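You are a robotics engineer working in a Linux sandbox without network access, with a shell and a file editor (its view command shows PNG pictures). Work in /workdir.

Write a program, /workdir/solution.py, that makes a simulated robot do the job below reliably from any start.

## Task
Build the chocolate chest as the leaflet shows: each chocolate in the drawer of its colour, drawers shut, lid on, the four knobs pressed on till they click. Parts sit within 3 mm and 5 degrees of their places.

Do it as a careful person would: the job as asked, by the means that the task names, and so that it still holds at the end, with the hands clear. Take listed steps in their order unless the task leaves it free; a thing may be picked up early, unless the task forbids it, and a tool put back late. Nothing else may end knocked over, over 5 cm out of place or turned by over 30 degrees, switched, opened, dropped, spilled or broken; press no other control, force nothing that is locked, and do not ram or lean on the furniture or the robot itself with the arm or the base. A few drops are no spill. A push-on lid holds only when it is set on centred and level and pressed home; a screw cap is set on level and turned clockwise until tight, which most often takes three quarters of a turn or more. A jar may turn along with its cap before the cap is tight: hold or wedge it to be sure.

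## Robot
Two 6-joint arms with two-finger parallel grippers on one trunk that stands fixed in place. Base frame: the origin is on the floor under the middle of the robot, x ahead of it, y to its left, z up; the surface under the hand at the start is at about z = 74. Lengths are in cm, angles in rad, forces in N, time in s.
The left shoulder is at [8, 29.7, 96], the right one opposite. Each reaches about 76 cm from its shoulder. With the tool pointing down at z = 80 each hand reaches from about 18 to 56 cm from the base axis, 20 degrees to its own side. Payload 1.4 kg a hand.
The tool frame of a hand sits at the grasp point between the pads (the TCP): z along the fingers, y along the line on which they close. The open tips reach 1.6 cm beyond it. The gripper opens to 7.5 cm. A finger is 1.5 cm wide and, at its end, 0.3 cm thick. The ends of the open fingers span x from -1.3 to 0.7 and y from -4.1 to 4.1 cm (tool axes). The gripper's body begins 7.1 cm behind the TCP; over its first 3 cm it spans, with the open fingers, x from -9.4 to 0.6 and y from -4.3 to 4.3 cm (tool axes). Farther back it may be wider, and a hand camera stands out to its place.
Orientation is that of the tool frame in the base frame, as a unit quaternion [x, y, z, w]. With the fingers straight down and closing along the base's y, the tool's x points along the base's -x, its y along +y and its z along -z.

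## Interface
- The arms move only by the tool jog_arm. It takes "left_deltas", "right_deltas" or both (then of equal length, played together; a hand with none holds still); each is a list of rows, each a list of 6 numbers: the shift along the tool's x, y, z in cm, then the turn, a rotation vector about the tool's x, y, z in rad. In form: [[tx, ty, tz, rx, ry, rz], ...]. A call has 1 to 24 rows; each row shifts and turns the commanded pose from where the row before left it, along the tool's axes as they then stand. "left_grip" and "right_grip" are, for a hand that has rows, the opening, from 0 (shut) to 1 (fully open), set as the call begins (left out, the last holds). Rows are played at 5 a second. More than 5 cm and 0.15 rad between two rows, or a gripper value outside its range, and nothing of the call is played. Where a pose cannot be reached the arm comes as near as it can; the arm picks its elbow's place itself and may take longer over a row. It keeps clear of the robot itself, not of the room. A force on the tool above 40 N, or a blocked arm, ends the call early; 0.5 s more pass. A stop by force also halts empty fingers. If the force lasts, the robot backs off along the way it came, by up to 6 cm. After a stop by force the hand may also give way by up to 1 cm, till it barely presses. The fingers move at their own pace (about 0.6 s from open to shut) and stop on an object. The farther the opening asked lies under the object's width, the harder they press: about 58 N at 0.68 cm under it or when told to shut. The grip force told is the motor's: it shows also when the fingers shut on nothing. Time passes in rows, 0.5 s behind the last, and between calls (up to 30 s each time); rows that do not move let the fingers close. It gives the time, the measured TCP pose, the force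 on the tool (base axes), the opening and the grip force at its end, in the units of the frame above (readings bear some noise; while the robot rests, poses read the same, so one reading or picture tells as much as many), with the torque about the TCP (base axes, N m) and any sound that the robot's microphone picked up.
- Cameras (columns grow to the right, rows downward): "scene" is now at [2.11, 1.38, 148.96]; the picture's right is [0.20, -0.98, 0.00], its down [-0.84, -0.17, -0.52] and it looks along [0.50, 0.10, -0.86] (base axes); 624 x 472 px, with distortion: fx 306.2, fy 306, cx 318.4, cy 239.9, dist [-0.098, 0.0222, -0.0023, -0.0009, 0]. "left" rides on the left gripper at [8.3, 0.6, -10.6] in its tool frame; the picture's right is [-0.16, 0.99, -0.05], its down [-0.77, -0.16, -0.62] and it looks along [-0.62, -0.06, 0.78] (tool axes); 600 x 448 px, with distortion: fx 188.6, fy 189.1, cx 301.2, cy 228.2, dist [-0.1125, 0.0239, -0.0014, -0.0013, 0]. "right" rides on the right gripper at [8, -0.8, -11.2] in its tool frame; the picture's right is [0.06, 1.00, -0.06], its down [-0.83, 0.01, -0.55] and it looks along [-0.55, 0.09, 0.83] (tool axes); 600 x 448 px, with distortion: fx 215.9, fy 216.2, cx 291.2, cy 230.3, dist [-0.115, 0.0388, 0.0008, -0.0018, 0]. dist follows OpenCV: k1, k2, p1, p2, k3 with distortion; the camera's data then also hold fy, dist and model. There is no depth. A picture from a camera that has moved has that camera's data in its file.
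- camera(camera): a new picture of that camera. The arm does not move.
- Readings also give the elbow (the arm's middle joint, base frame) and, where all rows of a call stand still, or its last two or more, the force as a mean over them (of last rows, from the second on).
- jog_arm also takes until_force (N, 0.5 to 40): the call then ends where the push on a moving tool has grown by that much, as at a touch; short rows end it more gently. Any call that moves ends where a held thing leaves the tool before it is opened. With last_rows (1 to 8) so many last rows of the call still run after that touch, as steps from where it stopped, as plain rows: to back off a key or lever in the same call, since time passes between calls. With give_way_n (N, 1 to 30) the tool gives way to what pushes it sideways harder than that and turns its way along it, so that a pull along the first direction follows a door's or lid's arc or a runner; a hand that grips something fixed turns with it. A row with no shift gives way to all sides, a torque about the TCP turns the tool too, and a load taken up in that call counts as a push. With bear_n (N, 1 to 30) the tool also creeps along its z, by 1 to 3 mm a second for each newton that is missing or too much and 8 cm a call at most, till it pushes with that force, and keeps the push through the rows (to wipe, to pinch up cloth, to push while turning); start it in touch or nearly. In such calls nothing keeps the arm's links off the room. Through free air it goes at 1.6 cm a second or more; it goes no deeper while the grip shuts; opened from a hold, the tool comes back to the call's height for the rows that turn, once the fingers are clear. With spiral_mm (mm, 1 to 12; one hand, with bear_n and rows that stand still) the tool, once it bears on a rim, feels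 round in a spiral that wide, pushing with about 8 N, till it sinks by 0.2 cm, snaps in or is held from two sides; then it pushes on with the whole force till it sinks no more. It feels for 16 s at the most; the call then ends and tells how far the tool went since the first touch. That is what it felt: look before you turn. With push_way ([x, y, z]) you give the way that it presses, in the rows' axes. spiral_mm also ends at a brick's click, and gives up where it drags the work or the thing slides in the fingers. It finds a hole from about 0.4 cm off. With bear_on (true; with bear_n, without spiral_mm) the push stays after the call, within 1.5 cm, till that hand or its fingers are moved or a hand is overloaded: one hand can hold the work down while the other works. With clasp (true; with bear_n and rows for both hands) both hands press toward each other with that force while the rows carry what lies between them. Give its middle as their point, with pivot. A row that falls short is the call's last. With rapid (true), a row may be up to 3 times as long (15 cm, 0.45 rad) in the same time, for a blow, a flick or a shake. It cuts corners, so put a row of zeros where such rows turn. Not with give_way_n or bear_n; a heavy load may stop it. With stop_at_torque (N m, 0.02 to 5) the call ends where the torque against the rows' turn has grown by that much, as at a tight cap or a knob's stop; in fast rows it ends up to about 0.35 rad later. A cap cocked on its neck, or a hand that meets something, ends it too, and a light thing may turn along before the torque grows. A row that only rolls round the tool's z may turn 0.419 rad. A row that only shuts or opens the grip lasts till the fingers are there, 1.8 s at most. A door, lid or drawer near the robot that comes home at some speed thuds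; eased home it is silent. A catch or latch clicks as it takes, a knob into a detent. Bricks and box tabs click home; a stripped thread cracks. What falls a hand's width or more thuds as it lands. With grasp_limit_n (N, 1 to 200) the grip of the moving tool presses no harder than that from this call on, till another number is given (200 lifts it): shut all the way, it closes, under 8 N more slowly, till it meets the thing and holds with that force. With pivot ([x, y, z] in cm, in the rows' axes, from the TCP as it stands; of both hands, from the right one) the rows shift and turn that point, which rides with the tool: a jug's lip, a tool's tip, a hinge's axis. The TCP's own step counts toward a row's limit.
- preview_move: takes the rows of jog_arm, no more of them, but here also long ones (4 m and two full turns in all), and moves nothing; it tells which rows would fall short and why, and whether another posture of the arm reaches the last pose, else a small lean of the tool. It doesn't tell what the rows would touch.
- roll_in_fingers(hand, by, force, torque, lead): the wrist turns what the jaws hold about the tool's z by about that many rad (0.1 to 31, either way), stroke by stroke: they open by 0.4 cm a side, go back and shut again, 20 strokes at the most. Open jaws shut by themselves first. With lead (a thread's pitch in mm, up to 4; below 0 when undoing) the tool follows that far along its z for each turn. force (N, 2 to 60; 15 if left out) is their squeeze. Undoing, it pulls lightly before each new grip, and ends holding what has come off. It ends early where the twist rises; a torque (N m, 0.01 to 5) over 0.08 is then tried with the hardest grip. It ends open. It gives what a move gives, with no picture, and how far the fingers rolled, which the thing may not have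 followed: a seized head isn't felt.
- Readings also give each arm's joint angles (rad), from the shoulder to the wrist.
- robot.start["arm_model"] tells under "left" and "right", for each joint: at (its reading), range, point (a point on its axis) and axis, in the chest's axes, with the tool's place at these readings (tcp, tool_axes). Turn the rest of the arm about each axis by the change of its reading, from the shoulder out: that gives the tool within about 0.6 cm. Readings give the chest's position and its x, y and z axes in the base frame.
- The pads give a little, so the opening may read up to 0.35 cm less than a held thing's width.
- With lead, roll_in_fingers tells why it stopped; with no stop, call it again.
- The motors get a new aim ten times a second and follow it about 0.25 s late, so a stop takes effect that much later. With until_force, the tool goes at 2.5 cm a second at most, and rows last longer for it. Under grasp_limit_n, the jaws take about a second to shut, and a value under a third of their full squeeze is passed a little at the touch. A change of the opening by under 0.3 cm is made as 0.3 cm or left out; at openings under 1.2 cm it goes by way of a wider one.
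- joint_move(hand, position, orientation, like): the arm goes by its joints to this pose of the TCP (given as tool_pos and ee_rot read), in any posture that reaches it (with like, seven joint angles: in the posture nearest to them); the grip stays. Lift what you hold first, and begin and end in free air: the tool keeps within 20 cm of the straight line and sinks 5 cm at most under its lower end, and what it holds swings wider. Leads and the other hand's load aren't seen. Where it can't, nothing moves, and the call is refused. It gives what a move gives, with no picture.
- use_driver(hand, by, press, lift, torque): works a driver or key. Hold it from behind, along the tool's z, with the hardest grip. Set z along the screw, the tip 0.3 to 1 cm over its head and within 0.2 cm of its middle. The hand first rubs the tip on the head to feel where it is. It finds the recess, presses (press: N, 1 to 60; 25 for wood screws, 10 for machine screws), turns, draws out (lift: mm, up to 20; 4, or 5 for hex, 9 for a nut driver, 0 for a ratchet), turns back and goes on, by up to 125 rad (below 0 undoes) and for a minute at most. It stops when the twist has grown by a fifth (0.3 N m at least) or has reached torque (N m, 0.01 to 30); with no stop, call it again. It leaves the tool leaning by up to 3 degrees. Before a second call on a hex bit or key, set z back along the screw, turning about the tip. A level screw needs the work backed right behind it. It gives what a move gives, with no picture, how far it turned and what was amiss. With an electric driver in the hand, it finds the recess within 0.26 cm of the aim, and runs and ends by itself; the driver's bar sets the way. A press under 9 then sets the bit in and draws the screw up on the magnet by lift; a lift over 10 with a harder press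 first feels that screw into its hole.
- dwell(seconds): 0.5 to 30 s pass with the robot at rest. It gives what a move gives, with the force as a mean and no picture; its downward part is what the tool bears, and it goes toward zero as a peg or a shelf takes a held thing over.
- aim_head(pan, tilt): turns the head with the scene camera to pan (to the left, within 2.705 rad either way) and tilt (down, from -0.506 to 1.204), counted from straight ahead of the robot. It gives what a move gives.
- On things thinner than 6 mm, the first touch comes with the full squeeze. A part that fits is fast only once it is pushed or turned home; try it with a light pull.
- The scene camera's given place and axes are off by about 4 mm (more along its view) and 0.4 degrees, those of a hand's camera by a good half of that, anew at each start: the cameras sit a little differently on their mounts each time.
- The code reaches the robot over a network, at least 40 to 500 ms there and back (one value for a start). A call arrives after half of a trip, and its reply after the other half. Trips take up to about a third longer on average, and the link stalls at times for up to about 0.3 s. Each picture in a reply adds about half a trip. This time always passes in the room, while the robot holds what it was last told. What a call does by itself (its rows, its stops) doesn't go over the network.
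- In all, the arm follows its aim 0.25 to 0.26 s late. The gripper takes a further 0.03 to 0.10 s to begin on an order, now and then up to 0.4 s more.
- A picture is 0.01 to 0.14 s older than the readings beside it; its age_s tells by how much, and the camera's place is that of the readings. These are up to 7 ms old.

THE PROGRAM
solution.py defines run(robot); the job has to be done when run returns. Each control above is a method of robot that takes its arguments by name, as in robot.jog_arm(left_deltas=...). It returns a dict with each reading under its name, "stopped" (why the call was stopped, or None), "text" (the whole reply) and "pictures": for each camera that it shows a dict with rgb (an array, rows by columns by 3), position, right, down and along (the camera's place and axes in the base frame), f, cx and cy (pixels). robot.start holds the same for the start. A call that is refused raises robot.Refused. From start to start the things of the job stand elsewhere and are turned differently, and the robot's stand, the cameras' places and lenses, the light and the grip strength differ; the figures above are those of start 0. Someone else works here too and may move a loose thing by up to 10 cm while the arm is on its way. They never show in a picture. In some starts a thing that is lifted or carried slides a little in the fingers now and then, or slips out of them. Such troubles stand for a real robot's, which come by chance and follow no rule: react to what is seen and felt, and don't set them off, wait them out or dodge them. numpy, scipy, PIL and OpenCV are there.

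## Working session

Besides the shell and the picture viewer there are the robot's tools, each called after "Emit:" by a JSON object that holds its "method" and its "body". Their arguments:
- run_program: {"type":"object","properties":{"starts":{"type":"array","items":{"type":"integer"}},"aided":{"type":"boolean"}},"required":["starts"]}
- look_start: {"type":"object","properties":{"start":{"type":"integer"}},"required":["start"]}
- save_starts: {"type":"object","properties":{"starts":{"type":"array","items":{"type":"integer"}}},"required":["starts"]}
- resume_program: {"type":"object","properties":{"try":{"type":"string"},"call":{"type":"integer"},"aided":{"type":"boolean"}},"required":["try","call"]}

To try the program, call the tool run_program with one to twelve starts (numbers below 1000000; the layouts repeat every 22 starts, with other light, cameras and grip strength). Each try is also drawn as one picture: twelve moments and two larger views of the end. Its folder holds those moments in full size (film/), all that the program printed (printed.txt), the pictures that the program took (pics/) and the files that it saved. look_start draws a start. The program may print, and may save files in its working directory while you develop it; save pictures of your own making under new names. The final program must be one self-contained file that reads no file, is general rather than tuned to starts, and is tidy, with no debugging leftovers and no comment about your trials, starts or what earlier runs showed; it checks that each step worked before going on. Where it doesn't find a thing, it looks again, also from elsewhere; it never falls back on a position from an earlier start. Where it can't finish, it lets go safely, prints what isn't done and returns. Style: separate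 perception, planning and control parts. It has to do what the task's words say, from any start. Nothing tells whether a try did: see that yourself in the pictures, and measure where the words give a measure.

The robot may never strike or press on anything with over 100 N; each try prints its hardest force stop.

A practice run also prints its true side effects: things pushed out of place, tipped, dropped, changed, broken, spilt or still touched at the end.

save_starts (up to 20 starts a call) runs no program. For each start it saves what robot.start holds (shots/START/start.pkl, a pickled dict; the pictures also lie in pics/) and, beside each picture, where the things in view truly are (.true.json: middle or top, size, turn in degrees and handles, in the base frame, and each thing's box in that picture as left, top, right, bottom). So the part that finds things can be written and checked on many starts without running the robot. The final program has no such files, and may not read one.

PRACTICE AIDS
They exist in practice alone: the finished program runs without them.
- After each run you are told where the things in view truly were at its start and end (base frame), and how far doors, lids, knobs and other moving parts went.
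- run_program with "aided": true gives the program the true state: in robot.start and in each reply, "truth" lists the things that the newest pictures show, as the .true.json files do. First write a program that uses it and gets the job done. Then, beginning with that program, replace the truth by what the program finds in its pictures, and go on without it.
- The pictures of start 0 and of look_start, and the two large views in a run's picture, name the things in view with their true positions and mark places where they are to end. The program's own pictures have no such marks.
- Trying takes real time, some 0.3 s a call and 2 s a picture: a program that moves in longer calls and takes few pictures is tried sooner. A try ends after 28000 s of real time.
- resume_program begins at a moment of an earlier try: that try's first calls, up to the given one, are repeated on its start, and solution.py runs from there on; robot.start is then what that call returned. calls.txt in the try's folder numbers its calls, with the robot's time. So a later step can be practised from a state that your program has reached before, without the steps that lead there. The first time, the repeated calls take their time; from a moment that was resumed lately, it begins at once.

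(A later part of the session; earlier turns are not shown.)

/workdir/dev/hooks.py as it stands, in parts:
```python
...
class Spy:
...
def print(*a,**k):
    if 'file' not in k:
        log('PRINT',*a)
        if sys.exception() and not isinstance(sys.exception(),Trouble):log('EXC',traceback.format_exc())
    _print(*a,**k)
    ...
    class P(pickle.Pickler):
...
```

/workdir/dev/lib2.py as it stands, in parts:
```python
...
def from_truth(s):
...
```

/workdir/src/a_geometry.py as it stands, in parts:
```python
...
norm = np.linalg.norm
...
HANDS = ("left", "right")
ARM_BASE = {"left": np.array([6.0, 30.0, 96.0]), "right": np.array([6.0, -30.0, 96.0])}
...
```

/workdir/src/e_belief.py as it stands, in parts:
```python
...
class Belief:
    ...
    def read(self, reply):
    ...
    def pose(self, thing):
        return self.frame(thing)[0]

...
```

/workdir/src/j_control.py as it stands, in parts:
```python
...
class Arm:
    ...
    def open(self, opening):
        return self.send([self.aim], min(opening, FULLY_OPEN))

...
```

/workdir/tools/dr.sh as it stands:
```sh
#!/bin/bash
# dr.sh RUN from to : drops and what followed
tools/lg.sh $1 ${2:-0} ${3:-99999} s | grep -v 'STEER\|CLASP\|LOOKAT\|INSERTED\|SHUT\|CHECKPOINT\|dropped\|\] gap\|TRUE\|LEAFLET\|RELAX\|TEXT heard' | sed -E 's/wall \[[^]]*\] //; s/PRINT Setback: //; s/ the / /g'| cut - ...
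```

```bash
cd /workdir; cat src/l_fitting.py src/m_job.py
```

```text
# =============================================================================
# Skills 3: fitting parts into the chest
# =============================================================================

PRESS_FORCES = (4, 7, 10, 14, 18, 23, 29)


class Fitter(Worker):
    def place_on(self, parent, local):
        return self.belief.pose(parent) @ self.belief.scaled(local)

    def watch(self, arm, part, *others):
        view = self.look(arm, part, *others, self.carcass)
        if part.parent == arm.hand:
            self.check_hold(arm, part, view)
        if view.denies(self.carcass) and not track_part(view, self.carcass, 2.0):
            raise Trouble("the chest is not where it was")
        return view

    def go_to_chest(self, arm, tool, opening=None):
        """Travel to the chest, and make sure that nobody has moved it meanwhile."""
        chest, before = self.carcass, self.belief.pose(self.carcass)
        self.go(arm, tool, opening)
        view = self.look(arm, chest, *filter(None, [arm.holding()]))
        if (view.denies(chest) and not track_part(view, chest, 2.0)
                or separation(before, self.belief.pose(chest))[0] > 1.5):
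            self.survey()
            raise Trouble("the chest has been moved")

    def look_from_side(self, arm, plate):
        """A hand sees a plate that it holds only edge on, so the other hand looks at its face."""
        helper, T = self.arms[other(arm.hand)], self.belief.pose(plate)
        q = plan_view(self.belief, helper.hand, T[:3, 3] + Z, 29, along=T[:3, 0])
        if q is not None and helper.travel(q, FULLY_OPEN):
            self.belief.loosen(plate, freedom(plate) * 0.3)
            self.look(helper, plate, self.carcass)
        self.park([helper.hand])

    def steer(self, arm, part, parent, local, points, step):
        """Move, look and correct till points of the held part are where `local` puts them."""
        def goal():
            place = self.place_on(parent, local)
            tool = place @ inv(part.local)
            return tool, gauge(tool, apply(place, points * self.belief.scale),
                               self.belief.pose(parent)[:3, :3], step.tolerance)

        chest = self.belief.pose(self.carcass)
        for _ in range(4 if step.free else 2):
            tool, care = goal()
            if step.free:
                arm.trim(tool, care * 1.2)
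            else:
                arm.glide([tool], step=0.35, care=care)
            self.watch(arm, part, parent)
            if arm.miss(*goal()) < 1:
                return True
            if separation(chest, self.belief.pose(self.carcass))[0] > 0.35:
                return False
        return step.free and arm.miss(*goal()) < 2.5

    def guide(self, arm, step, aim, turn):
        """Lead a held part through the stages of its way; False where it catches."""
        part, parent = step.part, step.parent
        self.watch(arm, part, parent)
        if part is self.divider:
            self.look_from_side(arm, part)
        if part.kind == "knob":
            self.back_chest(parent)
        self.link.clicks, points = 0, apply(inv(turn), step.way.points)
        through = all(self.steer(arm, part, parent, aim @ stage_.offset @ turn, points, stage_)
                      for stage_ in step.way.stages[1:])
        if part.kind != "knob":
            return through
        part.fast = (through or self.link.clicks > 0) and self.press_home(arm, part, parent)
        return part.fast

    def insert(self, step):
        """Fetch a part and put it into its seat; where it catches, draw back and aim anew."""
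        belief, part, parent, seat, way = self.belief, *step
        seating = plan_seating(belief, part, self.place_on(parent, seat), way)
        arm = self.fetch(part, lambda hand, grasp: seating(hand, grasp)[0])
        turn = seating(arm.hand, arm.grasp)[1]

        def tool_at(stage_):
            return self.place_on(parent, seat @ stage_.offset @ turn) @ inv(part.local)

        self.go_to_chest(arm, tool_at(way.stages[0]))
        rest = belief.scaled(seat) @ pose(R=rot_z(yaw_of(turn)))
        part.haunt, is_in = (parent, rest), False
        for step_aside in (0, 1, -1, 2, -2):
            try:
                is_in = self.guide(arm, step, seat @ pose(way.doubt * step_aside), turn)
            finally:
                if not is_in and arm.holding():
                    arm.glide([tool_at(stage_) for stage_ in way.stages[1::-1]])
            if is_in:
                short = (inv(self.place_on(parent, seat)) @ belief.pose(part))[1, 3]
                self.let_go(arm, part, parent, shifted(rest, Y * short * (part.kind == "drawer")),
                            way.spare, way.retreat)
                return self.check_seat(arm, part)
        part.tumbled = part.is_round
        raise Trouble(f"the {part.name} does not go in")

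    def check_seat(self, arm, part):
        """Look at a part that has been let go; from above, if it does not show from here."""
        view = self.watch(arm, part, part.parent)
        if not view.confirms(part):
            view = self.inspect(part, hand=arm.hand, along=Z)
        if view.denies(part) and view.fits[part].fill < 0.8:
            self.belief.lose(part)
            raise Trouble(f"the {part.name} has not stayed in its seat")

    def back_chest(self, drawer):
        """Set the right hand's fingertips against the back wall, behind a drawer's peg."""
        belief, arm, chest = self.belief, self.arms["right"], self.carcass
        tool, opening = plan_backing(belief, chest, drawer)
        if tool is None:
            raise Trouble("the right hand does not get behind the chest")
        if (np.array(separation(arm.tool, belief.pose(chest) @ tool)) > (1.5, 0.1)).any():
            self.go(arm, belief.pose(chest) @ shifted(tool, 1.2 * Y), opening)
        self.look(arm, chest)
        arm.glide([belief.pose(chest) @ shifted(tool, -0.05 * Y)], step=0.4)
        self.look(arm, chest)

    def press_home(self, arm, knob, drawer):
        """Press a knob against the backing hand, ever harder till it clicks.

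        If no click is heard, a light pull tells: a knob that is fast takes the drawer along.
        """
        backer, push = self.arms["right"], self.belief.pose(self.carcass)[:3, 1]
        rest = {arm: arm.q, backer: backer.q}
        for force in PRESS_FORCES:
            if self.link.clicks or not clasp(rest, {arm: push * force, backer: -push * force}):
                break
        clasp(rest, dict.fromkeys(rest, np.zeros(3)))
        if self.link.clicks:
            return True
        arm.glide([shifted(arm.tool, -0.9 * push)], step=0.3)
        self.watch(arm, knob, drawer)
        return separation(self.belief.pose(knob), self.place_on(drawer, PEG))[0] < 0.15

    def push_home(self, step):
        """Push a part that lies in the chest to the back, with both fingertips."""
        belief, arm, part, push = self.belief, self.use("left"), step.part, step.way.push
        seat = belief.scaled(step.seat)
        tips = seat @ pose(push.point * belief.scale, tool_axes(QUARTER, rad(44)))

        def tool(ahead, up=0.0):
            return belief.pose(self.carcass) @ shifted(tips, (0, ahead, up)) @ pose((0.6, 0, -FINGER_TIP))

        for beyond in (0.15, 0.3, 0.45):
            start = min(part.local[1, 3] - seat[1, 3], 0) - 1.2
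            start -= 1.9 * any(kin.kind == "knob" for kin in belief.family(part))
            self.go(arm, tool(start), push.opening)
            arm.trim(tool(start), tool_gauge(tool(start), (0.1 + 0.1 * push.opening, ) * 2 + (0.3,)))
            arm.glide([tool(beyond)], step=0.35, care=tool_gauge(tool(beyond), 0.2))
            belief.put(part, self.carcass, seat, freedom(part) * 0.2)
            arm.glide([tool(start), tool(start - 0.5, 3.0)], step=1.5)
            self.go(arm, belief.pose(self.carcass) @ seat @ push.lookout, FULLY_OPEN)
            self.check_seat(arm, part)
            if self.sits(step):
                return
        belief.attach(part, None)
        raise Trouble(f"the {part.name} does not go home")

    def sits(self, step):
        """Whether a part was in its seat when last seen. It cannot be too deep or too far back."""
        part = step.part
        off = inv(self.belief.scaled(step.seat)) @ part.local
        distance = norm(np.clip(off[:3, 3], (-1, -1, 0), (1, part.is_round, 1)))
        return (part.located and part.parent is step.parent and not part.tumbled
                and (part.fast or part.kind != "knob")
                and distance < (0.18 if step.way.push else 0.28) and tilt_of(off) < rad(4)
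                and norm(off[:3, 3]) < 0.6)


# =============================================================================
# The job
# =============================================================================

Step = namedtuple("Step", "part parent seat way")
TRIES = 10
OTHER_GAZES = (dict(pan=0.15, tilt=0.65), dict(pan=0.6, tilt=0.8), dict(pan=-0.25, tilt=0.8))


class Builder(Fitter):
    def __init__(self, robot):
        super().__init__(robot)
        self.steps, self.divider_kept = [], False

    def prepare(self):
        """Read the leaflet, find the parts and learn the errors of both arms."""
        for hand in HANDS:
            self.arms[hand].sweep([PARKED[hand]])
        self.steps = self.leaflet_steps(self.read_order())
        self.survey()
        for hand in HANDS:
            self.calibrate(self.use(hand))

    def read_order(self):
        votes = Counter()
        for gaze in (OVERVIEW, *OTHER_GAZES):
            self.link.call("aim_head", **gaze)
            votes.update(read_leaflet(self.view("scene")))
            (order, best), (_, second) = votes.most_common(2)
            if best > 1.15 * second:
                self.link.call("aim_head", **OVERVIEW)
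                return order
        raise Trouble("the leaflet cannot be read")

    def leaflet_steps(self, order):
        """What the leaflet shows, in its order; `order` gives each bay's colour."""
        def frame_step(part):
            return Step(part, self.carcass, SEATS[part.kind], WAYS_IN[part.kind])

        def row_steps(bays, way):
            return ([Step(self.drawers[order[bay]], self.carcass, BAYS[bay], way) for bay in bays]
                    + [Step(self.chocolates[order[bay]], self.drawers[order[bay]], CUP,
                            WAYS_IN["chocolate"]) for bay in bays])

        return [frame_step(self.divider), *row_steps((1, 0), WAYS_IN["lower drawer"]),
                frame_step(self.shelf), *row_steps((3, 2), WAYS_IN["upper drawer"]),
                frame_step(self.lid),
                *(Step(knob, self.drawers[order[bay]], PEG, WAYS_IN["knob"])
                  for knob, bay in zip(self.knobs, (1, 0, 3, 2)))]

    def make_room(self, wanted):
        """Have the chest stand at its building place, with nothing but `wanted` near its front."""
        belief, chest = self.belief, self.carcass
        self.locate(chest)
        if self.home is None:
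            self.home = plan_home(belief, chest, self.table)
        self.home[2, 3] = belief.table
        astray = (np.array(separation(belief.pose(chest), self.home)) > (2.5, 0.2)).any()
        astray &= self.lid.parent is not chest
        place, margin = (self.home, 2.0) if astray else (belief.pose(chest), 1.0)
        for part in in_the_way(belief, chest, place, margin):
            if part is not self.stand and (astray or part is not wanted):
                self.move(part, self.stations(part))
        if astray:
            self.move(chest, [(self.home, 0)])

    def fit(self, step):
        part = step.part
        for earlier in self.steps[:[s.part for s in self.steps].index(part)]:
            if earlier.part.parent is not earlier.parent:
                self.fit(earlier)
        self.locate(part)
        self.make_room(part)
        if part is self.divider and part.parent is None and abs(self.belief.pose(part)[2, 0]) > 0.75:
            self.hold_out(part)
        if not (self.sits(step) or step.way.push and part.parent is step.parent):
            self.insert(step)
        if step.way.push:
            self.push_home(step)
        if not self.sits(step):
            part.tumbled = part.kind == "chocolate"
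            raise Trouble(f"the {part.name} does not sit right")

    def check_front(self):
        """Look at the finished chest, and put right what has moved."""
        arm, chest = self.use("left"), self.carcass
        lookout = pose((0, -8.5, 10.5), tool_axes(QUARTER, rad(35)))
        self.go_to_chest(arm, self.belief.pose(chest) @ lookout, FULLY_OPEN)
        self.watch(arm, self.lid, *self.drawers.values())
        for step in self.steps:
            if step.part.kind in ("drawer", "lid") and not self.sits(step):
                self.fit(step)

    def recover(self):
        """Empty the hands and see anew where everything is.

        The divider cannot stand by itself, so it gets a second chance in the hand.
        """
        for arm in self.arms.values():
            if arm.holding() is self.divider:
                self.divider_kept = not self.divider_kept
                if self.divider_kept:
                    continue
            if arm.holding():
                self.put_aside(arm)
        self.survey()
        for part in self.belief.parts:
            if part.tumbled:
                self.locate(part)

    def persist(self, action, *arguments):
        """Try again after a setback, or after a picture that the fitting could make nothing of."""
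        for attempt in range(TRIES):
            try:
                if attempt and self.steps:
                    self.recover()
                return action(*arguments)
            except (Trouble, ValueError, ArithmeticError, cv2.error) as trouble:
                print(f"Setback: {trouble}.")
        raise Trouble("too many setbacks in one step")

    def build(self):
        self.persist(self.prepare)
        for step in self.steps:
            self.persist(self.fit, step)
        self.persist(self.check_front)

    def clear_hands(self):
        for arm in self.arms.values():
            with suppress(Trouble):
                if arm.holding():
                    self.put_aside(arm)
        with suppress(Trouble):
            self.park()


def run(robot):
    builder = Builder(robot)
    try:
        builder.build()
        print("The chest is built.")
    except Trouble as trouble:
        missing = [step.part.name for step in builder.steps if not builder.sits(step)]
        print(f"Stopped: {trouble}. Not done: {', '.join(missing) or 'the checks'}.")
    finally:
        builder.clear_hands()
```

```bash
cd /workdir; cat src/c_models.py src/i_ways.py
```

```text
# The parts at scale 1. Each has its origin in the middle of its foot and its front toward -y.

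def carcass_solids():
    side, wall, front, back, floor, rail, ledge, top = 6.15, 6.47, -3.38, 3.5, 0.79, 1.45, 4.24, 9.04
    solids = [box("white", (-7.49, 7.49), (-4.62, 4.62), (0, floor)),
              box("pink", (-wall, wall), (back, 3.82), (floor, top)),
              box("white", (-0.39, 0.39), (front, -3.14), (floor, rail))]
    for s in (-1, 1):
        solids += [box("pink", (s * side, s * wall), (front, back), (floor, top)),
                   box("white", (s * 5.9, s * side), (front, back), (floor, ledge), traced=False),
                   box("pink", (s * 5.93, s * side), (front, -3.13), (ledge, 8.6), traced=False),
                   box("white", (s * 0.18, s * 0.39), (-3.14, back), (floor, rail)),
                   box("white", (s * 0.18, s * 0.39), (2.7, back), (rail, ledge))]
        solids += [box("white", (s * wall, s * (wall + 0.015)), (y, y + 1.25), (floor, top - 0.01))
                   for y in -2.79 + 2.367 * np.arange(3)]
    return solids + [box("white", (x, x + 1.25), (3.82, 3.835), (floor, top - 0.01))
                     for x in -5.56 + 2.467 * np.arange(5)]


def drawer_solids(colour):
    return [box(colour, (-2.666, 2.666), (-3.385, -3.065), (0, 3.29)),
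            box(colour, (-2.666, 2.666), (3.185, 3.385), (0, 3.29)),
            box(colour, (-2.666, -2.46), (-3.065, 3.185), (0, 3.29)),
            box(colour, (2.46, 2.666), (-3.065, 3.185), (0, 3.29)),
            box(colour, (-2.46, 2.46), (-3.065, 3.185), (0, 0.3), traced=False),
            turned("gold", [(0.2, 0), (0.2, 0.25), (0.2, 0.5)], PEG),
            turned(colour, [(1.73, 0.3), (1.73, 1.01)], pose((0, 0.06, 0)), traced=False)]


def shelf_solids():
    return [box("white", (-6.08, 6.08), (-3.21, 3.21), (0, 0.26)),
            box("white", (-0.36, 0.36), (-3.21, 3.21), (0.26, 3.8)),
            box("white", (-6.08, -5.87), (-3.21, 3.21), (0.26, 3.8)),
            box("white", (5.87, 6.08), (-3.21, 3.21), (0.26, 3.8))]


def lid_solids():
    return [box("pink", (-6.86, 6.86), (-4.0, 4.0), (0, 1.1)),
            box("gold", (-6.87, 6.87), (-0.7, 0.7), (0, 1.11)),
            box("gold", (-0.7, 0.7), (-4.01, 4.01), (0, 1.11)),
            turned("gold", [(2.2, 1.1), (2.2, 2.2), (1.5, 3.1)], traced=False)]


def stand_solids():
    return [box("wood", (-2.0, 2.0), (-4.5, 4.5), (MAT, STAND_FLOOR)),
            box("wood", (-0.5, -0.2), (-3.8, 3.8), (STAND_FLOOR, 1.8), traced=False),
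            box("wood", (0.2, 0.5), (-3.8, 3.8), (STAND_FLOOR, 1.8), traced=False)]


@lru_cache(maxsize=None)
def shape_of(kind, flavour=None):
    if kind == "drawer":
        return Shape(drawer_solids(flavour))
    if kind == "chocolate":
        return Shape([turned(flavour, [(1.33, 0), (1.36, 0.75), (1.36, 1.5), (1.19, 1.89),
                                       (0.76, 2.17), (0.1, 2.27)])])
    if kind == "knob":
        return Shape([turned("gold", [(0.73, 0), (0.733, 0.43), (0.73, 0.86)]),
                      turned("gold", [(0.85, 0.86), (0.853, 1.27), (0.85, 1.68), (0.47, 1.79),
                                      (0.05, 1.84)])])
    if kind == "divider":
        return Shape([box("gold", (-0.14, 0.14), (-3.22, 3.22), (0, 3.44))])
    return Shape({"carcass": carcass_solids, "shelf": shelf_solids, "lid": lid_solids,
                  "stand": stand_solids}[kind]())


MAIN_COLOUR = {"carcass": "pink", "lid": "pink", "shelf": "white"}
BACK_WALL = 3.83
STAND_FLOOR = 0.65
MAT = 0.09
PEG = pose((0, -3.385, 1.69), rot_x(math.pi / 2))
CUP = pose((0, 0.06, 0.3))
SEATS = {"divider": pose((0, 0.18, 0.79)), "shelf": pose((0, 0.18, 4.24)),
         "lid": pose((0, 0.22, 8.2))}
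BAYS = [pose((x, 0.08, z)) for z in (0.79, 4.5) for x in (-3.13, 3.13)]

# The ways in which a part can lie on the table other than upright.
UPRIGHT = np.eye(3)
TIPPED = {"carcass": [rot_x(rad(-95.5)), rot_x(rad(98.5)), rot_y(rad(97)), rot_y(rad(-97))],
          "drawer": [rot_x(-QUARTER), rot_y(QUARTER), rot_y(-QUARTER), rot_y(math.pi)],
          "shelf": [rot_x(QUARTER), rot_y(QUARTER), rot_x(math.pi)],
          "divider": [rot_y(QUARTER)],
          "chocolate": [rot_x(QUARTER), rot_x(math.pi)],
          "knob": [rot_x(QUARTER), rot_x(math.pi)],
          "lid": [], "stand": []}

# The robot. A finger is given by cuts across it: z, its span in x, and its thickness at both edges.

PAD_MIDDLE = -0.05
FINGER_TIP = 1.6
FINGER_CUTS = ((FINGER_TIP, -0.62, 0.5, 0.2, 0.26), (-1.2, -2.6, 0.55, 0.45, 0.82),
               (-4.8, -5.6, 0.6, 1.6, 2.33), (-7.1, -9.2, 0.6, 2.4, 2.5))


def finger_solids(gap, side):
    rings = [[(x, PAD_MIDDLE + side * (gap / 2 + y), z)
              for x, thick in ((x0, t0), (x1, t1)) for y in (0, thick)]
             for z, x0, x1, t0, t1 in FINGER_CUTS]
    return [hull("black", lower + upper, traced=i == 0)
            for i, (lower, upper) in enumerate(zip(rings, rings[1:]))]


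@lru_cache(maxsize=None)
def gripper_shape(gap):
    return Shape(finger_solids(gap, -1) + finger_solids(gap, 1) + [
        box("black", (-9.4, 0.8), (-4.6, 4.6), (-10.1, -6.6), traced=False),
        box("black", (-9.3, -6.5), (-4.6, 4.6), (-6.6, -5.3), traced=False),
        box("black", (-8.2, -0.6), (-3.8, 3.8), (-20, -10.1), traced=False)])


@lru_cache(maxsize=None)
def link_shape(length, radius):
    profile = [(radius, z) for z in np.linspace(-3.5, length + 3.5, 4)]
    return Shape([turned("unknown", profile, traced=False)])


CAMERA_SHAPE = Shape([box("black", (-1.7, 1.7), (-1.7, 1.7), (-3.3, -0.1), traced=False)], 1.0)


def link_poses(hand, q):
    """The arm's links, and the motor that stands out at the wrist, as cylinders with poses."""
    _, (_, shoulder, elbow, knuckle, wrist, _), axes = chain(hand, q)
    for start, span, radius in ((shoulder, elbow - shoulder, 5.0), (elbow, knuckle - elbow, 5.5),
                                (knuckle, wrist - knuckle, 5.5), (wrist, 7 * axes[4], 4.0)):
        R = rot_z(math.atan2(span[1], span[0])) @ rot_y(math.acos(unit(span)[2]))
        yield link_shape(round(norm(span)), radius), pose(start, R)


# =============================================================================
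# Planning 3: the way of each part into its seat
# =============================================================================

def stage(y, z, tilt, tolerance, free=False):
    """A pose short of the seat, with the far edge `tilt` degrees down; `free` if nothing touches."""
    return SimpleNamespace(offset=pose((0, y, z), rot_x(-rad(tilt))), free=free,
                           tolerance=np.array(tolerance))


def way_in(points, stages, hands, spare, retreat=None, doubt=(0.04, 0, 0), push=None):
    """`points` on the part are steered through `stages`; new tries are off by multiples of `doubt`."""
    return SimpleNamespace(points=np.array(points, float), stages=stages, hands=hands, spare=spare,
                           retreat=retreat, doubt=np.array(doubt), push=push)


def last_push(point, opening, lookout):
    """The fingertips push the part home at `point`; then the hand looks at it from `lookout`."""
    return SimpleNamespace(point=np.array(point), opening=opening, lookout=lookout)


def foot(x, y):
    return [(-x, y, 0), (x, y, 0), (-x, -y, 0), (x, -y, 0)]


def drawer_way(sticking_out):
    return way_in(foot(2.6, 3.3), [
        stage(-8.3, 1.0, 0, 1.0),
        stage(-7.3, 0.5, 0, [(0.045, 0.2, 0.15)] * 2 + [(0.08, 0.2, 0.2)] * 2, free=True),
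        stage(-5.8, 0.45, 0, (0.15, 0.4, 0.3)),
        stage(-4.5, 0.3, 0, (0.2, 0.45, 0.3)),
        stage(-sticking_out, 0.05, 0, (0.2, 0.4, 0.3))], ("left",), 1.2,
        push=last_push(PEG[:3, 3], 2.8, pose((0, -3.5, 9.5), tool_axes(QUARTER, rad(15)))))


WAYS_IN = {
    "divider": way_in([(0, 3.2, 0), (0, 3.2, 3.4), (0, -3.2, 0)], [
        stage(-6.0, 5.5, 5, 1.0),
        stage(-0.3, 4.1, 5, [(0.03, 0.13, 0.15), (0.07, 0.2, 0.3), (0.1, 0.3, 0.3)], free=True),
        stage(-0.3, 2.9, 5, (0.15, 0.3, 0.4)),
        stage(0.2, 1.5, 1.5, (0.12, 0.35, 0.4)),
        stage(0.35, 0.05, 1.2, (0.15, 0.7, 0.28))], ("left",), 1.2,
        push=last_push((0, -3.22, 1.6), 0.0, pose((-6, -4.5, 9), tool_axes(rad(62), rad(22))))),
    "lower drawer": drawer_way(2.6),
    "upper drawer": drawer_way(1.95),
    "shelf": way_in(foot(6.0, 3.2), [
        stage(-1.0, 7.0, 6, 1.0),
        stage(-0.35, 5.55, 6, [(0.04, 0.15, 0.15)] * 2 + [(0.06, 0.2, 0.2)] * 2, free=True),
        stage(-0.35, 4.4, 6, (0.15, 0.3, 0.3)),
        stage(0.15, 4.35, 4, (0.15, 0.3, 0.3)),
        stage(0.15, 3.2, 0, (0.2, 0.35, 0.45)),
        stage(0.0, -0.2, 0, (0.2, 0.3, 0.5))], ("left",), 1.5),
    "lid": way_in(foot(6.6, 3.8), [
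        stage(0.4, 3.4, 7, 1.0),
        stage(0.4, 1.8, 7, [(0.05, 0.17, 0.17)] * 2 + [(0.07, 0.2, 0.2)] * 2, free=True),
        stage(0.4, 0.85, 7, (0.15, 0.3, 0.3)),
        stage(-0.2, 0.8, 6, (0.15, 0.3, 0.3)),
        stage(-0.15, -0.25, 0, (0.25, 0.35, 0.55))], HANDS, 2.0, Z),
    "chocolate": way_in([(0, 0, 0)], [
        stage(-0.2, 4.2, 0, 1.0),
        stage(-0.2, 3.4, 0, (0.12, 0.2, 0.4), free=True),
        stage(-0.2, 1.2, 0, (0.07, 0.1, 0.2), free=True),
        stage(-0.2, 0.45, 0, (0.15, 0.25, 0.35)),
        stage(0.08, 0.2, 0, (0.2, 0.5, 0.25))], HANDS, 0.45, Z, (0.04, 0.08, 0)),
    "knob": way_in([(0, 0, 0), (0, 0, 1.8)], [
        stage(1.8, 2.2, 0, 1.0),
        stage(0, 0.85, 0, [(0.04, 0.15, 0.05), (0.08, 0.2, 0.09)], free=True),
        stage(0, -0.1, 0, (0.2, 0.4, 0.25))], ("left",), 1.5, None, (0.02, 0.06, 0)),
}


def seatings(kind):
    """The ways (turn, cost) in which a part may be held while it goes into its seat."""
    if kind == "chocolate":
        return [(pose(Z * 1.3 * rad(lean), rot_z(rad(yaw)) @ rot_x(side * rad(lean))), cost)
                for lean, cost in ((0, 0.0), (6, 0.3), (11, 0.55), (16, 2.5))
                for side in (1, -1)[:1 + bool(lean)] for yaw in range(0, 360, 15)]
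    if kind == "knob":
        return [(pose(R=rot_z(QUARTER)), 0.0)]
    return [(np.eye(4), 0.0)] + [(HALF_TURN, 0.0)] * (kind != "drawer")


def plan_seating(belief, part, seat, way):
    """A function that gives the cost and the turn of the best seating for a hand and a grasp."""
    known = {}
    rooms = {hand: Room(belief, hand, {part: None}, False) for hand in way.hands}
    first, last = (seat @ belief.scaled(way.stages[k].offset) for k in (0, -1))

    def cost_of(hand, grasp, turn):
        before = posture(belief, hand, first @ turn @ tool_in_part(grasp, belief.scale))
        if before is None:
            return None
        cost = grasp_cost(rooms[hand], grasp, last @ turn, 0.15, way.spare, way.retreat)
        return None if cost is None else cost + 2 * posture_cost(before)

    def best(hand, grasp):
        if hand not in way.hands or grasp.style in ("wall", "ends", "edges"):
            return None, None
        even = pose(R=rot_z(-grasp.heading * part.is_round))
        key = hand, *(even @ tool_in_part(grasp, 1)).round(3).ravel()
        if key not in known:
            choices = [(cost + toll + 0.8 * (1 + ((turn @ even)[:3, :3] @ grasp.axes)[0, 1]), turn)
                       for turn, toll in seatings(part.kind)
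                       if (cost := cost_of(hand, grasp, turn @ even)) is not None]
            known[key] = min(choices, key=lambda choice: choice[0], default=(None, np.eye(4)))
        return known[key][0], known[key][1] @ even

    return best


def plan_backing(belief, carcass, drawer):
    """The right hand's pose on the chest, and its opening, with both fingertips behind a peg."""
    x, _, z = apply(drawer.local, PEG[:3, 3] * belief.scale)
    room, choices = Room(belief, "right"), []
    for (slant, opening), lean in itertools.product(((15, 4.5), (25, 3.6), (35, 2.8), (45, 2.2)),
                                                    (-25, -15)):
        tips = pose((x, BACK_WALL * belief.scale, z), rot_y(rad(slant)) @ tool_axes(QUARTER, rad(lean)))
        tool = tips @ pose((-0.6, 0, -FINGER_TIP))
        q = posture(belief, "right", belief.pose(carcass) @ shifted(tool, 1.2 * Y))
        if q is not None:
            crowding = 0.5 - room.clearance(q, opening, limit=0.5)
            choices.append((posture_cost(q) + 0.04 * (slant + lean) + 6 * crowding, tool, opening))
    return min(choices, key=lambda choice: choice[0], default=(0, None, None))[1:]
```

```bash
cd /workdir; cat src/j_control.py; cat dev/lib2.py; cat tools/sum.py tools/dr.py
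```

```text
# =============================================================================
# Control: soft joints with friction, steered by their readings and by sight
# =============================================================================

FRICTION = np.array([4, 1, 6, 6, 6, 5]) / 1000
SHOULDER_FRICTION_BY_LOAD = 0.0014
STOP_SCATTER = np.array([1.0, 1.5, 2.0, 2.0, 2.2, 2.0]) / 1000
RUN_UP = np.array([0, 12, -13, 14, 12, 12]) / 1000
STIFFNESS = np.array([80, 80, 80, 10, 10, 10]) * 100
JOINT_SETS = np.array(list(itertools.product((0.0, 1.0), repeat=6)))


class Trouble(Exception):
    """A step did not work out; it may be tried again."""


class Link:
    """The robot's controls, with an ear for clicks and for word that an arm touches something."""

    def __init__(self, robot):
        self.robot, self.clicks, self.leaning = robot, 0, False

    def call(self, control, **arguments):
        try:
            reply = getattr(self.robot, control)(**arguments)
        except self.robot.Refused as refusal:
            raise Trouble(f"{control} is refused: {refusal}") from refusal
        self.clicks += any(line.startswith("heard") and ("snap" in line or "click" in line)
                           for line in reply["text"].splitlines())
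        self.leaning = "leant on" in reply["text"]
        return reply


def gauge(tool, points, axes, tolerance):
    """The matrix that turns a shift and turn of the tool into errors of points that it carries.

    The errors are taken along `axes`, in units of `tolerance` (for all, by axis or by point).
    """
    return np.vstack([np.c_[axes.T, -axes.T @ skew(point - tool[:3, 3])] / allowed[:, None]
                      for point, allowed in zip(points, np.broadcast_to(tolerance, points.shape))]
                     + [np.eye(6)[3:] / 0.06])


def tool_gauge(tool, tolerance):
    return gauge(tool, apply(tool, [(0, -2, 1), (0, 2, 1), (-1, 0, -1)]), np.eye(3), tolerance)


def play(aims, **options):
    """Play motor aims, given for one arm or both, as rows; False if the robot stopped early."""
    link, belief = next((arm.link, arm.belief) for arm in aims)
    reply = link.call("jog_arm", **{arm.hand + "_deltas": arm.rows(aims[arm]) for arm in aims}, **options)
    belief.read(reply)
    for arm in aims:
        arm.aim = arm.q if reply["stopped"] else aims[arm][-1]
        pressed = abs(arm.aim - arm.q) > 0.003
        belief.arms[arm.hand].play[pressed] = np.sign(arm.aim - arm.q)[pressed]
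    if reply["stopped"]:
        for arm in aims:
            arm.restate()
        for part in (arm.holding() for arm in aims):
            if part and "left the tool" in reply["stopped"]:
                belief.lose(part)
                raise Trouble(f"the {part.name} has slipped out")
    return not reply["stopped"]


def clasp(rest, forces):
    """Let arms push with given forces, without leaving their `rest` postures."""
    goals = {arm: q + jacobian(arm.hand, q)[:3].T @ forces[arm] / STIFFNESS for arm, q in rest.items()}
    count = max(len(arm.steps(arm.aim, goal, 0.8)) for arm, goal in goals.items())
    return play({arm: [*np.linspace(arm.aim, goal, min(count, 22) + 1)[1:], goal]
                 for arm, goal in goals.items()})


class Arm:
    """One arm. It keeps the commanded pose, and learns how far each joint stops short of it."""

    def __init__(self, link, belief, hand):
        self.link, self.belief, self.hand = link, belief, hand
        self.aim, self.grasp = self.q, None
        self.bias, self.friction, self.way = np.zeros(6), FRICTION.copy(), np.zeros(6)
        self.restate()

    @property
    def q(self):
        return self.belief.arms[self.hand].q

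    @property
    def gap(self):
        return self.belief.arms[self.hand].gap

    @property
    def tool(self):
        return self.belief.pose(self.hand)

    def holding(self):
        return next((part for part in self.belief.parts if part.parent == self.hand), None)

    def restate(self):
        """Set the commanded pose outright, so that program and robot agree on it."""
        T = forward(self.hand, np.clip(self.aim, JOINT_LOW + 0.01, JOINT_HIGH - 0.01))
        with suppress(Trouble):
            self.belief.read(self.link.call(
                "joint_move", hand=self.hand, position=T[:3, 3].tolist(),
                orientation=Rotation.from_matrix(T[:3, :3]).as_quat().tolist()))

    def relax(self):
        """Drop what is left of the last command, and with it any push."""
        if self.send(self.steps(self.aim, self.q, 3.0)):
            self.restate()

    def rows(self, aims):
        poses = [forward(self.hand, q) for q in [self.aim, *aims]]
        return [untwist(inv(a) @ b).tolist() for a, b in zip(poses, poses[1:])]

    def send(self, aims, opening=None, **options):
        if opening is not None:
            options[self.hand + "_grip"] = float(np.clip(opening / FULLY_OPEN, 0, 1))
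        return all(play({self: aims[first:first + 24]}, **options) for first in range(0, len(aims), 24))

    def steps(self, start, goal, step):
        """Even steps of the joints, each within `step` cm and the turn that a row allows."""
        for count in itertools.count(int(abs(goal - start).max() / 0.14) + 1):
            aims = np.linspace(start, goal, count + 1)
            poses = [forward(self.hand, q) for q in aims]
            if (np.array([separation(a, b) for a, b in zip(poses, poses[1:])]) < (step, 0.13)).all():
                return list(aims[1:])

    def sweep(self, postures, opening=None, step=3.2):
        """Pass through postures; if the robot stops on the way, go on more slowly."""
        for number, posture_ in enumerate(postures, 1):
            for slower in (1, 2, 3):
                aims = self.steps(self.aim, posture_, step / slower)
                if number == len(postures):
                    aims[-1:] = [posture_ + ([self.aim, *aims][-2] - posture_) * k for k in (0.3, 0, 0)]
                if self.send(aims, opening):
                    break
            else:
                return False
        return self.arrived()

    def arrived(self):
        """The robot holds back from its own body without a word; the readings tell."""
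        there = abs(self.aim - self.q).max() < 0.06 and not self.link.leaning
        if not there:
            self.relax()
        return there

    def travel(self, q, opening=None):
        if abs(q - self.q).max() > 0.3:
            self.restate()
        held = [part for part in self.belief.located() if part.root().parent == self.hand]
        back = inv(self.tool)
        room = Room(self.belief, self.hand, dict.fromkeys(held))
        load = [(part.shape, back @ self.belief.pose(part)) for part in held]
        return self.sweep(room.route(self.q, q, max(self.gap, opening or 0), load), opening)

    def shut(self, squeeze, opening):
        return self.send([self.aim], opening, grasp_limit_n=squeeze)

    def open(self, opening):
        return self.send([self.aim], min(opening, FULLY_OPEN))

    def motors(self, T):
        """Motor angles that truly bring the tool to T, with all known errors taken out."""
        q = self.belief.motors_for(self.hand, T, -0.02)
        if q is None:
            return None
        return q + self.belief[self.hand, "offset"] - self.belief.joint_error(self.hand, q)

    def lead(self, way):
        """How far the aim of each joint must be ahead of it to move it that way."""
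        load = abs(gravity_torques(self.hand, self.q)) * np.eye(6)[1]
        return self.bias + way * (self.friction + SHOULDER_FRICTION_BY_LOAD * load)

    def follow(self, moves, **options):
        """Turn the joints by each row of `moves` in turn, leading them by friction and play."""
        belief, taken_up = self.belief, self.belief.arms[self.hand].play
        way, furthest, aims = np.zeros(6), np.zeros(6), []
        for move in moves:
            turning = abs(move - furthest) > np.where(way == 0, 1e-5, 0.002)
            way = np.where(turning, np.sign(move - furthest), way)
            furthest = np.where((move - furthest) * way > 0, move, furthest)
            slack = -belief[self.hand, "play"] * (way - taken_up) * abs(way)
            aims += self.steps(aims[-1] if aims else self.aim, self.q + move + slack + self.lead(way), 4.5)
        self.way = way
        return self.send(aims + aims[-1:], **options)

    def glide(self, poses, step=0.6, care=None, **options):
        """Move the tool along straight lines.

        `care` is a gauge of the errors that matter. Joints whose move would add more scatter
        than it removes error stay where they are.
        """
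        path = [U for a, b in zip([self.tool, *poses], poses) for U in straight(a, b, step, 0.1)]
        targets = [self.motors(T) for T in [self.tool, *path]]
        if any(q is None for q in targets):
            return False
        moves = np.array(targets[1:]) - targets[0]
        active, wanted = self.choose_joints(moves, care)
        moves += np.outer(np.linspace(0, 1, len(moves) + 1)[1:], wanted - moves[-1])
        return self.follow(moves * active, **options)

    def withdraw(self, way=None):
        for distance in (3, 2):
            if self.glide([backed_off(self.tool, distance, way)], step=1.0):
                break

    def lift(self, up):
        """Raise the hand; if its load sticks, pull harder by aiming higher."""
        start = self.tool
        for height in (2.5, 3.5, 4.5, 6.0):
            goals = [shifted(start, up * height * share) for share in (1, 0.7, 0.4, 0)]
            self.glide([next((T for T in goals if self.motors(T) is not None), start)])
            if (self.tool[:3, 3] - start[:3, 3]) @ up > 1.0:
                break

    def nudge(self, T, care):
        """A small move. Most joints would stick and then jump, so they take a run-up."""
        start, goal = self.motors(self.tool), self.motors(T)
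        if start is None or goal is None:
            return False
        active, wanted = self.choose_joints(np.array([goal - start]), care)
        return self.follow([wanted - RUN_UP * active * k for k in (1, 1, 0.5, 0)])

    def choose_joints(self, moves, care):
        J = (tool_gauge(self.tool, 0.1) if care is None else care) @ jacobian(
            self.hand, self.q + moves[-1] + self.belief[self.hand, "offset"])
        needed, choices = abs(moves).max(axis=0) > 0.02, []
        for active in JOINT_SETS[(JOINT_SETS >= needed).all(axis=1)]:
            wanted = moves[-1] * active
            wanted += np.linalg.solve((J * active).T @ (J * active) + np.eye(6) * 300,
                                      (J * active).T @ J @ (moves[-1] - wanted))
            miss = np.sum((J @ (wanted - moves[-1])) ** 2) + np.sum((J * active * STOP_SCATTER) ** 2)
            choices.append((miss + 1e3 * (not active.any()), active, wanted))
        return min(choices, key=lambda choice: choice[0])[1:]

    def learn_friction(self, start):
        """After a move through free air: see how far the joints have stopped short."""
        error = (self.aim - self.q - self.lead(self.way)).clip(-0.012, 0.012) * abs(self.way)
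        error *= (abs(self.q - start) > 0.0012) | (error * self.way > 0) | (RUN_UP != 0)
        self.bias = (self.bias + 0.4 * error).clip(-0.015, 0.015)
        self.friction = (self.friction + 0.15 * error * self.way).clip(FRICTION - 0.004, 0.015)

    def miss(self, T, care):
        """The largest error by a gauge, between the tool and T."""
        tool = self.tool
        return abs(care @ np.r_[T[:3, 3] - tool[:3, 3], rot_log(T[:3, :3] @ tool[:3, :3].T)]).max()

    def trim(self, T, care, tries=4):
        """Correct by the readings till the tool is at T, as the gauge has it."""
        for _ in range(tries):
            start, near = self.q, separation(self.tool, T)[0] < 0.8
            if self.miss(T, care) < 1 or not (
                    (self.nudge(T, care) if near else self.glide([T], 1.0)) and self.arrived()):
                break
            self.learn_friction(start)
        return self.miss(T, care) < 1
import os
os.environ['OPENBLAS_NUM_THREADS']='1'
import pickle,glob,json,time,sys
for f in sorted(glob.glob('/workdir/src/*.py')): exec(compile(open(f).read(),f,'exec'))
exec(compile(open('/workdir/dev/aid.py').read(),'/workdir/dev/aid.py','exec'))
def from_truth(s):
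    st=pickle.load(open('/workdir/shots/%d/start.pkl'%s,'rb'));B=Belief(st);seen=[];P={}
    tr=[]
    for f in sorted(glob.glob('/workdir/shots/%d/pics/*.true.json'%s)):
        t=json.load(open(f));tr+=t.get('things',t) if isinstance(t,dict) else t
    B['scale'][0]=truth_scale(tr);L=parse_truth(tr);B['table'][0]=np.median([T[2,3] for k,T,t in L])
    for k,T,t in L:
        if (k,t['centre']) in seen:continue
        seen.append((k,t['centre']));p=B.add_part(*k.split()[::-1]);P[k if k!='knob' else 'knob%d'%sum(a=='knob' for a,_ in seen)]=p
        T=T.copy();T[2,3]=STAND_FLOOR*(k=='divider');B.put(p,None,T,np.zeros(6))
        if k=='divider':P['stand']=B.add_part('stand');B.put(P['stand'],None,shifted(T,-Z*STAND_FLOOR),np.zeros(6))
    for h in HANDS:B.arms[h].q=PARKED[h]
    return B,P
TABLE=np.array([[16,-42],[95,-42],[95,75],[16,75]],'f4')
def load_ck(run,name):
    run=sorted(glob.glob('/workdir/runs/%s*'%run))[0]
    t=[l for l in open(run+'/log.txt') if l.strip().endswith('CHECKPOINT '+name)][-1];t=float(t.split()[1][:-2])
    class U(pickle.Unpickler):
        def persistent_load(s,n):return globals()[n]
    for f in sorted(glob.glob('/workdir/ck/*.pkl'),key=lambda f:(round(abs(float(os.path.basename(f).split('_')[0])-t)-.01),abs(os.path.getmtime(f)-os.path.getmtime(run+'/log.txt')))):
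        job,n,_=U(open(f,'rb')).load()
        if n==name:
            for p in job.belief.parts:p.shape=shape_of(p.kind,p.flavour)
            return job
def picture(run,c):
    d=pickle.load(open(run+'/ov/%03d.pkl'%c,'rb'));cam,gain,told,mat,gap,items=d[:6]
    js={f:json.load(open(f)) for f in glob.glob(run+'/pics/*%s.json'%cam) if c<=int(os.path.basename(f).split('_')[0])<c*1.3+20}
    f=min([f for f in js if norm(np.array(js[f]['position'])-told[:3,3])<0.05],key=lambda f:abs(int(cv2.imread(f[:-4]+'png').sum(dtype='i8'))-d[6]))
    shot=dict(js[f]);shot['rgb']=cv2.imread(f[:-4]+'png')[...,::-1];shot.setdefault('f',shot.get('fx'))
    L=Lens(shot);L.gain=gain;return L,L.develop(shot['rgb']),mat,items
_ST=None
class Old(View):
    def bodies(s):return {**View.bodies(s),**s.extra}
@lru_cache(maxsize=3)
def _index(run):return [(f,np.array(json.load(open(f))['position'])) for f in glob.glob(run+'/pics/*.json') if 'true' not in f]
_LENS={}
def old_view(run,c):
    global _ST
    run='/workdir/runs/'+run;d=pickle.load(open(run+'/ov/%03d.pkl'%c,'rb'));cam,gain,told,mat,gap,items,sm,C,truth=d
    f=min([f for f,p in _index(run) if cam in os.path.basename(f) and norm(p-told[:3,3])<0.05],key=lambda f:abs(int(cv2.imread(f[:-4]+'png').sum(dtype='i8'))-sm))
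    shot=json.load(open(f));shot['rgb']=cv2.imread(f[:-4]+'png')[...,::-1];shot.setdefault('f',shot.get('fx'))
    if (run,cam) not in _LENS:_LENS[run,cam]=Lens(shot)
    L=_LENS[run,cam];L.gain=gain
    _ST=_ST or pickle.load(open('/workdir/shots/0/start.pkl','rb'));B=Belief(_ST)
    for h in HANDS:B.arms[h].q=PARKED[h]
    B['table'][0]=(C@mat)[2,3]-MAT;B.loosen('table',[0.02],0);B.loosen('scale',[0.002],0);B.loosen('scene',[.08]*3+[.003]*3,0)
    v=Old(B,'scene',L,shot);v.told=C;v.extra={};v.P={};v.cam=cam;v.truth=parse_truth(truth or []);v.was={}
    for k,T,s,good,fitted,foc in items:
        if isinstance(k,str):v.extra['own']=(gripper_shape(round(max(gap,0)*50)/50),T,1);continue
        B['scale'][0]=s;p=B.add_part(*k);B.put(p,None,shifted(C@T,-Z*B.table),ON_TABLE*.05);n=p.name
        while n in v.P:n+='+'
        v.P[n]=p;v.was[p]=(good,fitted,foc)
    return v
# sum.py RUN : one block per start
import glob,sys,re
import numpy as np
for d in sorted(glob.glob('/workdir/runs/%s_*'%sys.argv[1]),key=lambda d:int(d.split('start')[1])):
    try:L=open(d+'/log.txt').read().split('\n')
    except:continue
    ev=[];T={}
    for l in L:
        m=re.match(r'\[(\d+) (\d+)s\] (\S+) ?(.*)',l)
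        if not m:continue
        n,t,k,r=m.groups()
        if k in('PRINT','STOP','REFUSED','EXC') or k=='TEXT' and 'snap' not in r:ev.append('%s:%s'%(n,r.replace('Setback: ','').replace('the ','')[:70]))
        if k=='LEAFLET':ev.append(re.sub(r"[\[\]()',]",'',r))
        if k=='TRUE':T.setdefault(n,[]).append((np.linalg.norm([float(x) for x in re.search(r'\[(.*)\]',r)[1].split()]),r))
    last=T[list(T)[-1]] if T else []
    print(d.split('start')[1],'|',' ; '.join(ev),'| n=%d worst'%len(last),re.sub(' +',' ',max(last)[1]) if last else '')
# dr.py RUN [from to] : drops and what followed, compact
import sys,re,subprocess
a=sys.argv[1:]+['0','99999'][len(sys.argv)-2:]
L=subprocess.run(['tools/dr.sh',*a,'220'],capture_output=True,text=True).stdout.split('\n');out=[];last=None;on=len(sys.argv)>2
for l in L:
    m=re.match(r'\[(\d+)\] (\S+) ?(.*)',l)
    if not m:continue
    n,k,r=m.groups();r=re.sub(r'(red|green|blue|purple) (d|c)\w+',lambda m:m[1][0]+m[2].upper(),r).replace(' up [0 0 1]','')
    if k=='DROP' or 'held thing left' in r:on=True;out.append('\n')
    if not on or k=='SURVEY':continue
    if k=='FIND':
        t=re.search(r'true \((.*)\)',r);t=t[1].replace(',','').replace('.0 ',' ') if t else ''
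        s=re.sub(r'( -?[01]-?[01]-?[01]:\S+| askew:\S+)* \d+s true.*','',r).split(' ',2)
        key=(s[0],s[1],re.sub(r'.*\] -?\d+','',s[2],count=1) if 'up' not in s[-1] and len(s)>2 else s[-1].split('up')[-1],t.split()[1:])
        if key==last:out.append('"');continue
        last=key;out.append('%s:F %s T(%s)'%(n,s[-1],t));continue
    if k=='PICK':r=re.sub(r' at .*','',r).replace('left','L').replace('right','R');r=re.sub(r'round \[[^]]*\] ','',r)
    else:last=None
    out.append('%s:%s %s'%(n,k,r[:70]))
print(' | '.join(out).replace('| "','"'))
```

```bash
cd /workdir; ls shots | tr '\n' ' '; cat > /tmp/reach.py <<'E'
exec(open('/workdir/dev/lib2.py').read())
S=sorted(int(s) for s in os.listdir('/workdir/shots') if s.isdigit())
far={}
for s in S:
    try:B,P=from_truth(s)
    except Exception as e:print(s,e);continue
    for k,p in P.items():
        d=min(norm((B.pose(p)[:3,3]-ARM_BASE[h])[:2]) for h in HANDS)
        far.setdefault(p.kind,[]).append((round(d,1),s,*B.pose(p)[:2,3].round().astype(int)))
for k,v in far.items():print(k,len(v),[tuple(map(float,x)) for x in sorted(v)[::-1][:6]])
E
python3 /tmp/reach.py
```

```text
0 1 10 108 11 12 121 13 130 14 143 15 152 16 165 17 174 18 187 19 196 2 20 209 21 218 22 23 231 24 240 25 3 33 4 42 44 45 5 55 6 64 7 77 8 86 9 99 carcass 48 [(59.4, 16.0, 60.0, -4.0), (54.9, 10.0, 57.0, 10.0), (54.3, 6.0, 54.0, -4.0), (53.8, 7.0, 52.0, 2.0), (51.6, 18.0, 56.0, 19.0), (51.0, 45.0, 52.0, 8.0)]
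divider 47 [(60.9, 44.0, 64.0, 48.0), (60.9, 22.0, 64.0, 48.0), (60.9, 0.0, 64.0, 48.0), (60.6, 15.0, 66.0, 36.0), (60.3, 4.0, 65.0, 43.0), (57.2, 231.0, 62.0, 40.0)]
stand 47 [(60.9, 44.0, 64.0, 48.0), (60.9, 22.0, 64.0, 48.0), (60.9, 0.0, 64.0, 48.0), (60.6, 15.0, 66.0, 36.0), (60.3, 4.0, 65.0, 43.0), (57.2, 231.0, 62.0, 40.0)]
shelf 48 [(51.9, 44.0, 51.0, 56.0), (51.9, 22.0, 51.0, 56.0), (51.9, 0.0, 51.0, 56.0), (44.5, 10.0, 42.0, 56.0), (43.3, 45.0, 46.0, 46.0), (43.3, 23.0, 46.0, 46.0)]
lid 48 [(54.7, 18.0, 52.0, -1.0), (54.0, 14.0, 59.0, -18.0), (52.8, 25.0, 54.0, -7.0), (52.8, 3.0, 54.0, -7.0), (49.5, 4.0, 53.0, 46.0), (49.0, 10.0, 52.0, -13.0)]
drawer 192 [(66.4, 6.0, 71.0, 16.0), (64.4, 19.0, 69.0, 15.0), (63.2, 16.0, 66.0, 10.0), (61.1, 4.0, 66.0, 19.0), (61.0, 4.0, 67.0, 33.0), (60.5, 44.0, 66.0, 37.0)]
chocolate 189 [(70.4, 10.0, 70.0, -1.0), (70.3, 7.0, 72.0, -6.0), (66.3, 45.0, 65.0, 0.0), (66.3, 23.0, 65.0, 0.0), (66.3, 1.0, 65.0, 0.0), (65.5, 19.0, 67.0, -6.0)]
knob 191 [(66.9, 19.0, 69.0, 8.0), (64.8, 44.0, 70.0, 20.0), (64.8, 22.0, 70.0, 20.0), (64.8, 0.0, 70.0, 20.0), (63.7, 14.0, 64.0, 4.0), (63.4, 14.0, 63.0, -2.0)]
```

Emit:
{"method": "save_starts", "body": {"starts": [26,48,70,92,114,136,51,54,73,76,95,98,300,301,302,303,304,305,306,307]}}

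```text
shots/26: start.pkl, pics/000_scene.true.json, pics/000_right.true.json, pics/000_left.true.json
shots/48: start.pkl, pics/000_scene.true.json, pics/000_right.true.json, pics/000_left.true.json
shots/70: start.pkl, pics/000_scene.true.json, pics/000_right.true.json, pics/000_left.true.json
shots/92: start.pkl, pics/000_scene.true.json, pics/000_right.true.json, pics/000_left.true.json
shots/114: start.pkl, pics/000_scene.true.json, pics/000_right.true.json, pics/000_left.true.json
shots/136: start.pkl, pics/000_scene.true.json, pics/000_right.true.json, pics/000_left.true.json
shots/51: start.pkl, pics/000_scene.true.json, pics/000_right.true.json, pics/000_left.true.json
shots/54: start.pkl, pics/000_scene.true.json, pics/000_right.true.json, pics/000_left.true.json
shots/73: start.pkl, pics/000_scene.true.json, pics/000_right.true.json, pics/000_left.true.json
shots/76: start.pkl, pics/000_scene.true.json, pics/000_right.true.json, pics/000_left.true.json
shots/95: start.pkl, pics/000_scene.true.json, pics/000_right.true.json, pics/000_left.true.json
shots/98: start.pkl, pics/000_scene.true.json, pics/000_right.true.json, pics/000_left.true.json
shots/300: start.pkl, pics/000_scene.true.json, pics/000_right.true.json, pics/000_left.true.json
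shots/301: start.pkl, pics/000_scene.true.json, pics/000_right.true.json, pics/000_left.true.json
shots/302: start.pkl, pics/000_scene.true.json, pics/000_right.true.json, pics/000_left.true.json
shots/303: start.pkl, pics/000_scene.true.json, pics/000_right.true.json, pics/000_left.true.json
shots/304: start.pkl, pics/000_scene.true.json, pics/000_right.true.json, pics/000_left.true.json
shots/305: start.pkl, pics/000_scene.true.json, pics/000_right.true.json, pics/000_left.true.json
shots/306: start.pkl, pics/000_scene.true.json, pics/000_right.true.json, pics/000_left.true.json
shots/307: start.pkl, pics/000_scene.true.json, pics/000_right.true.json, pics/000_left.true.json
```

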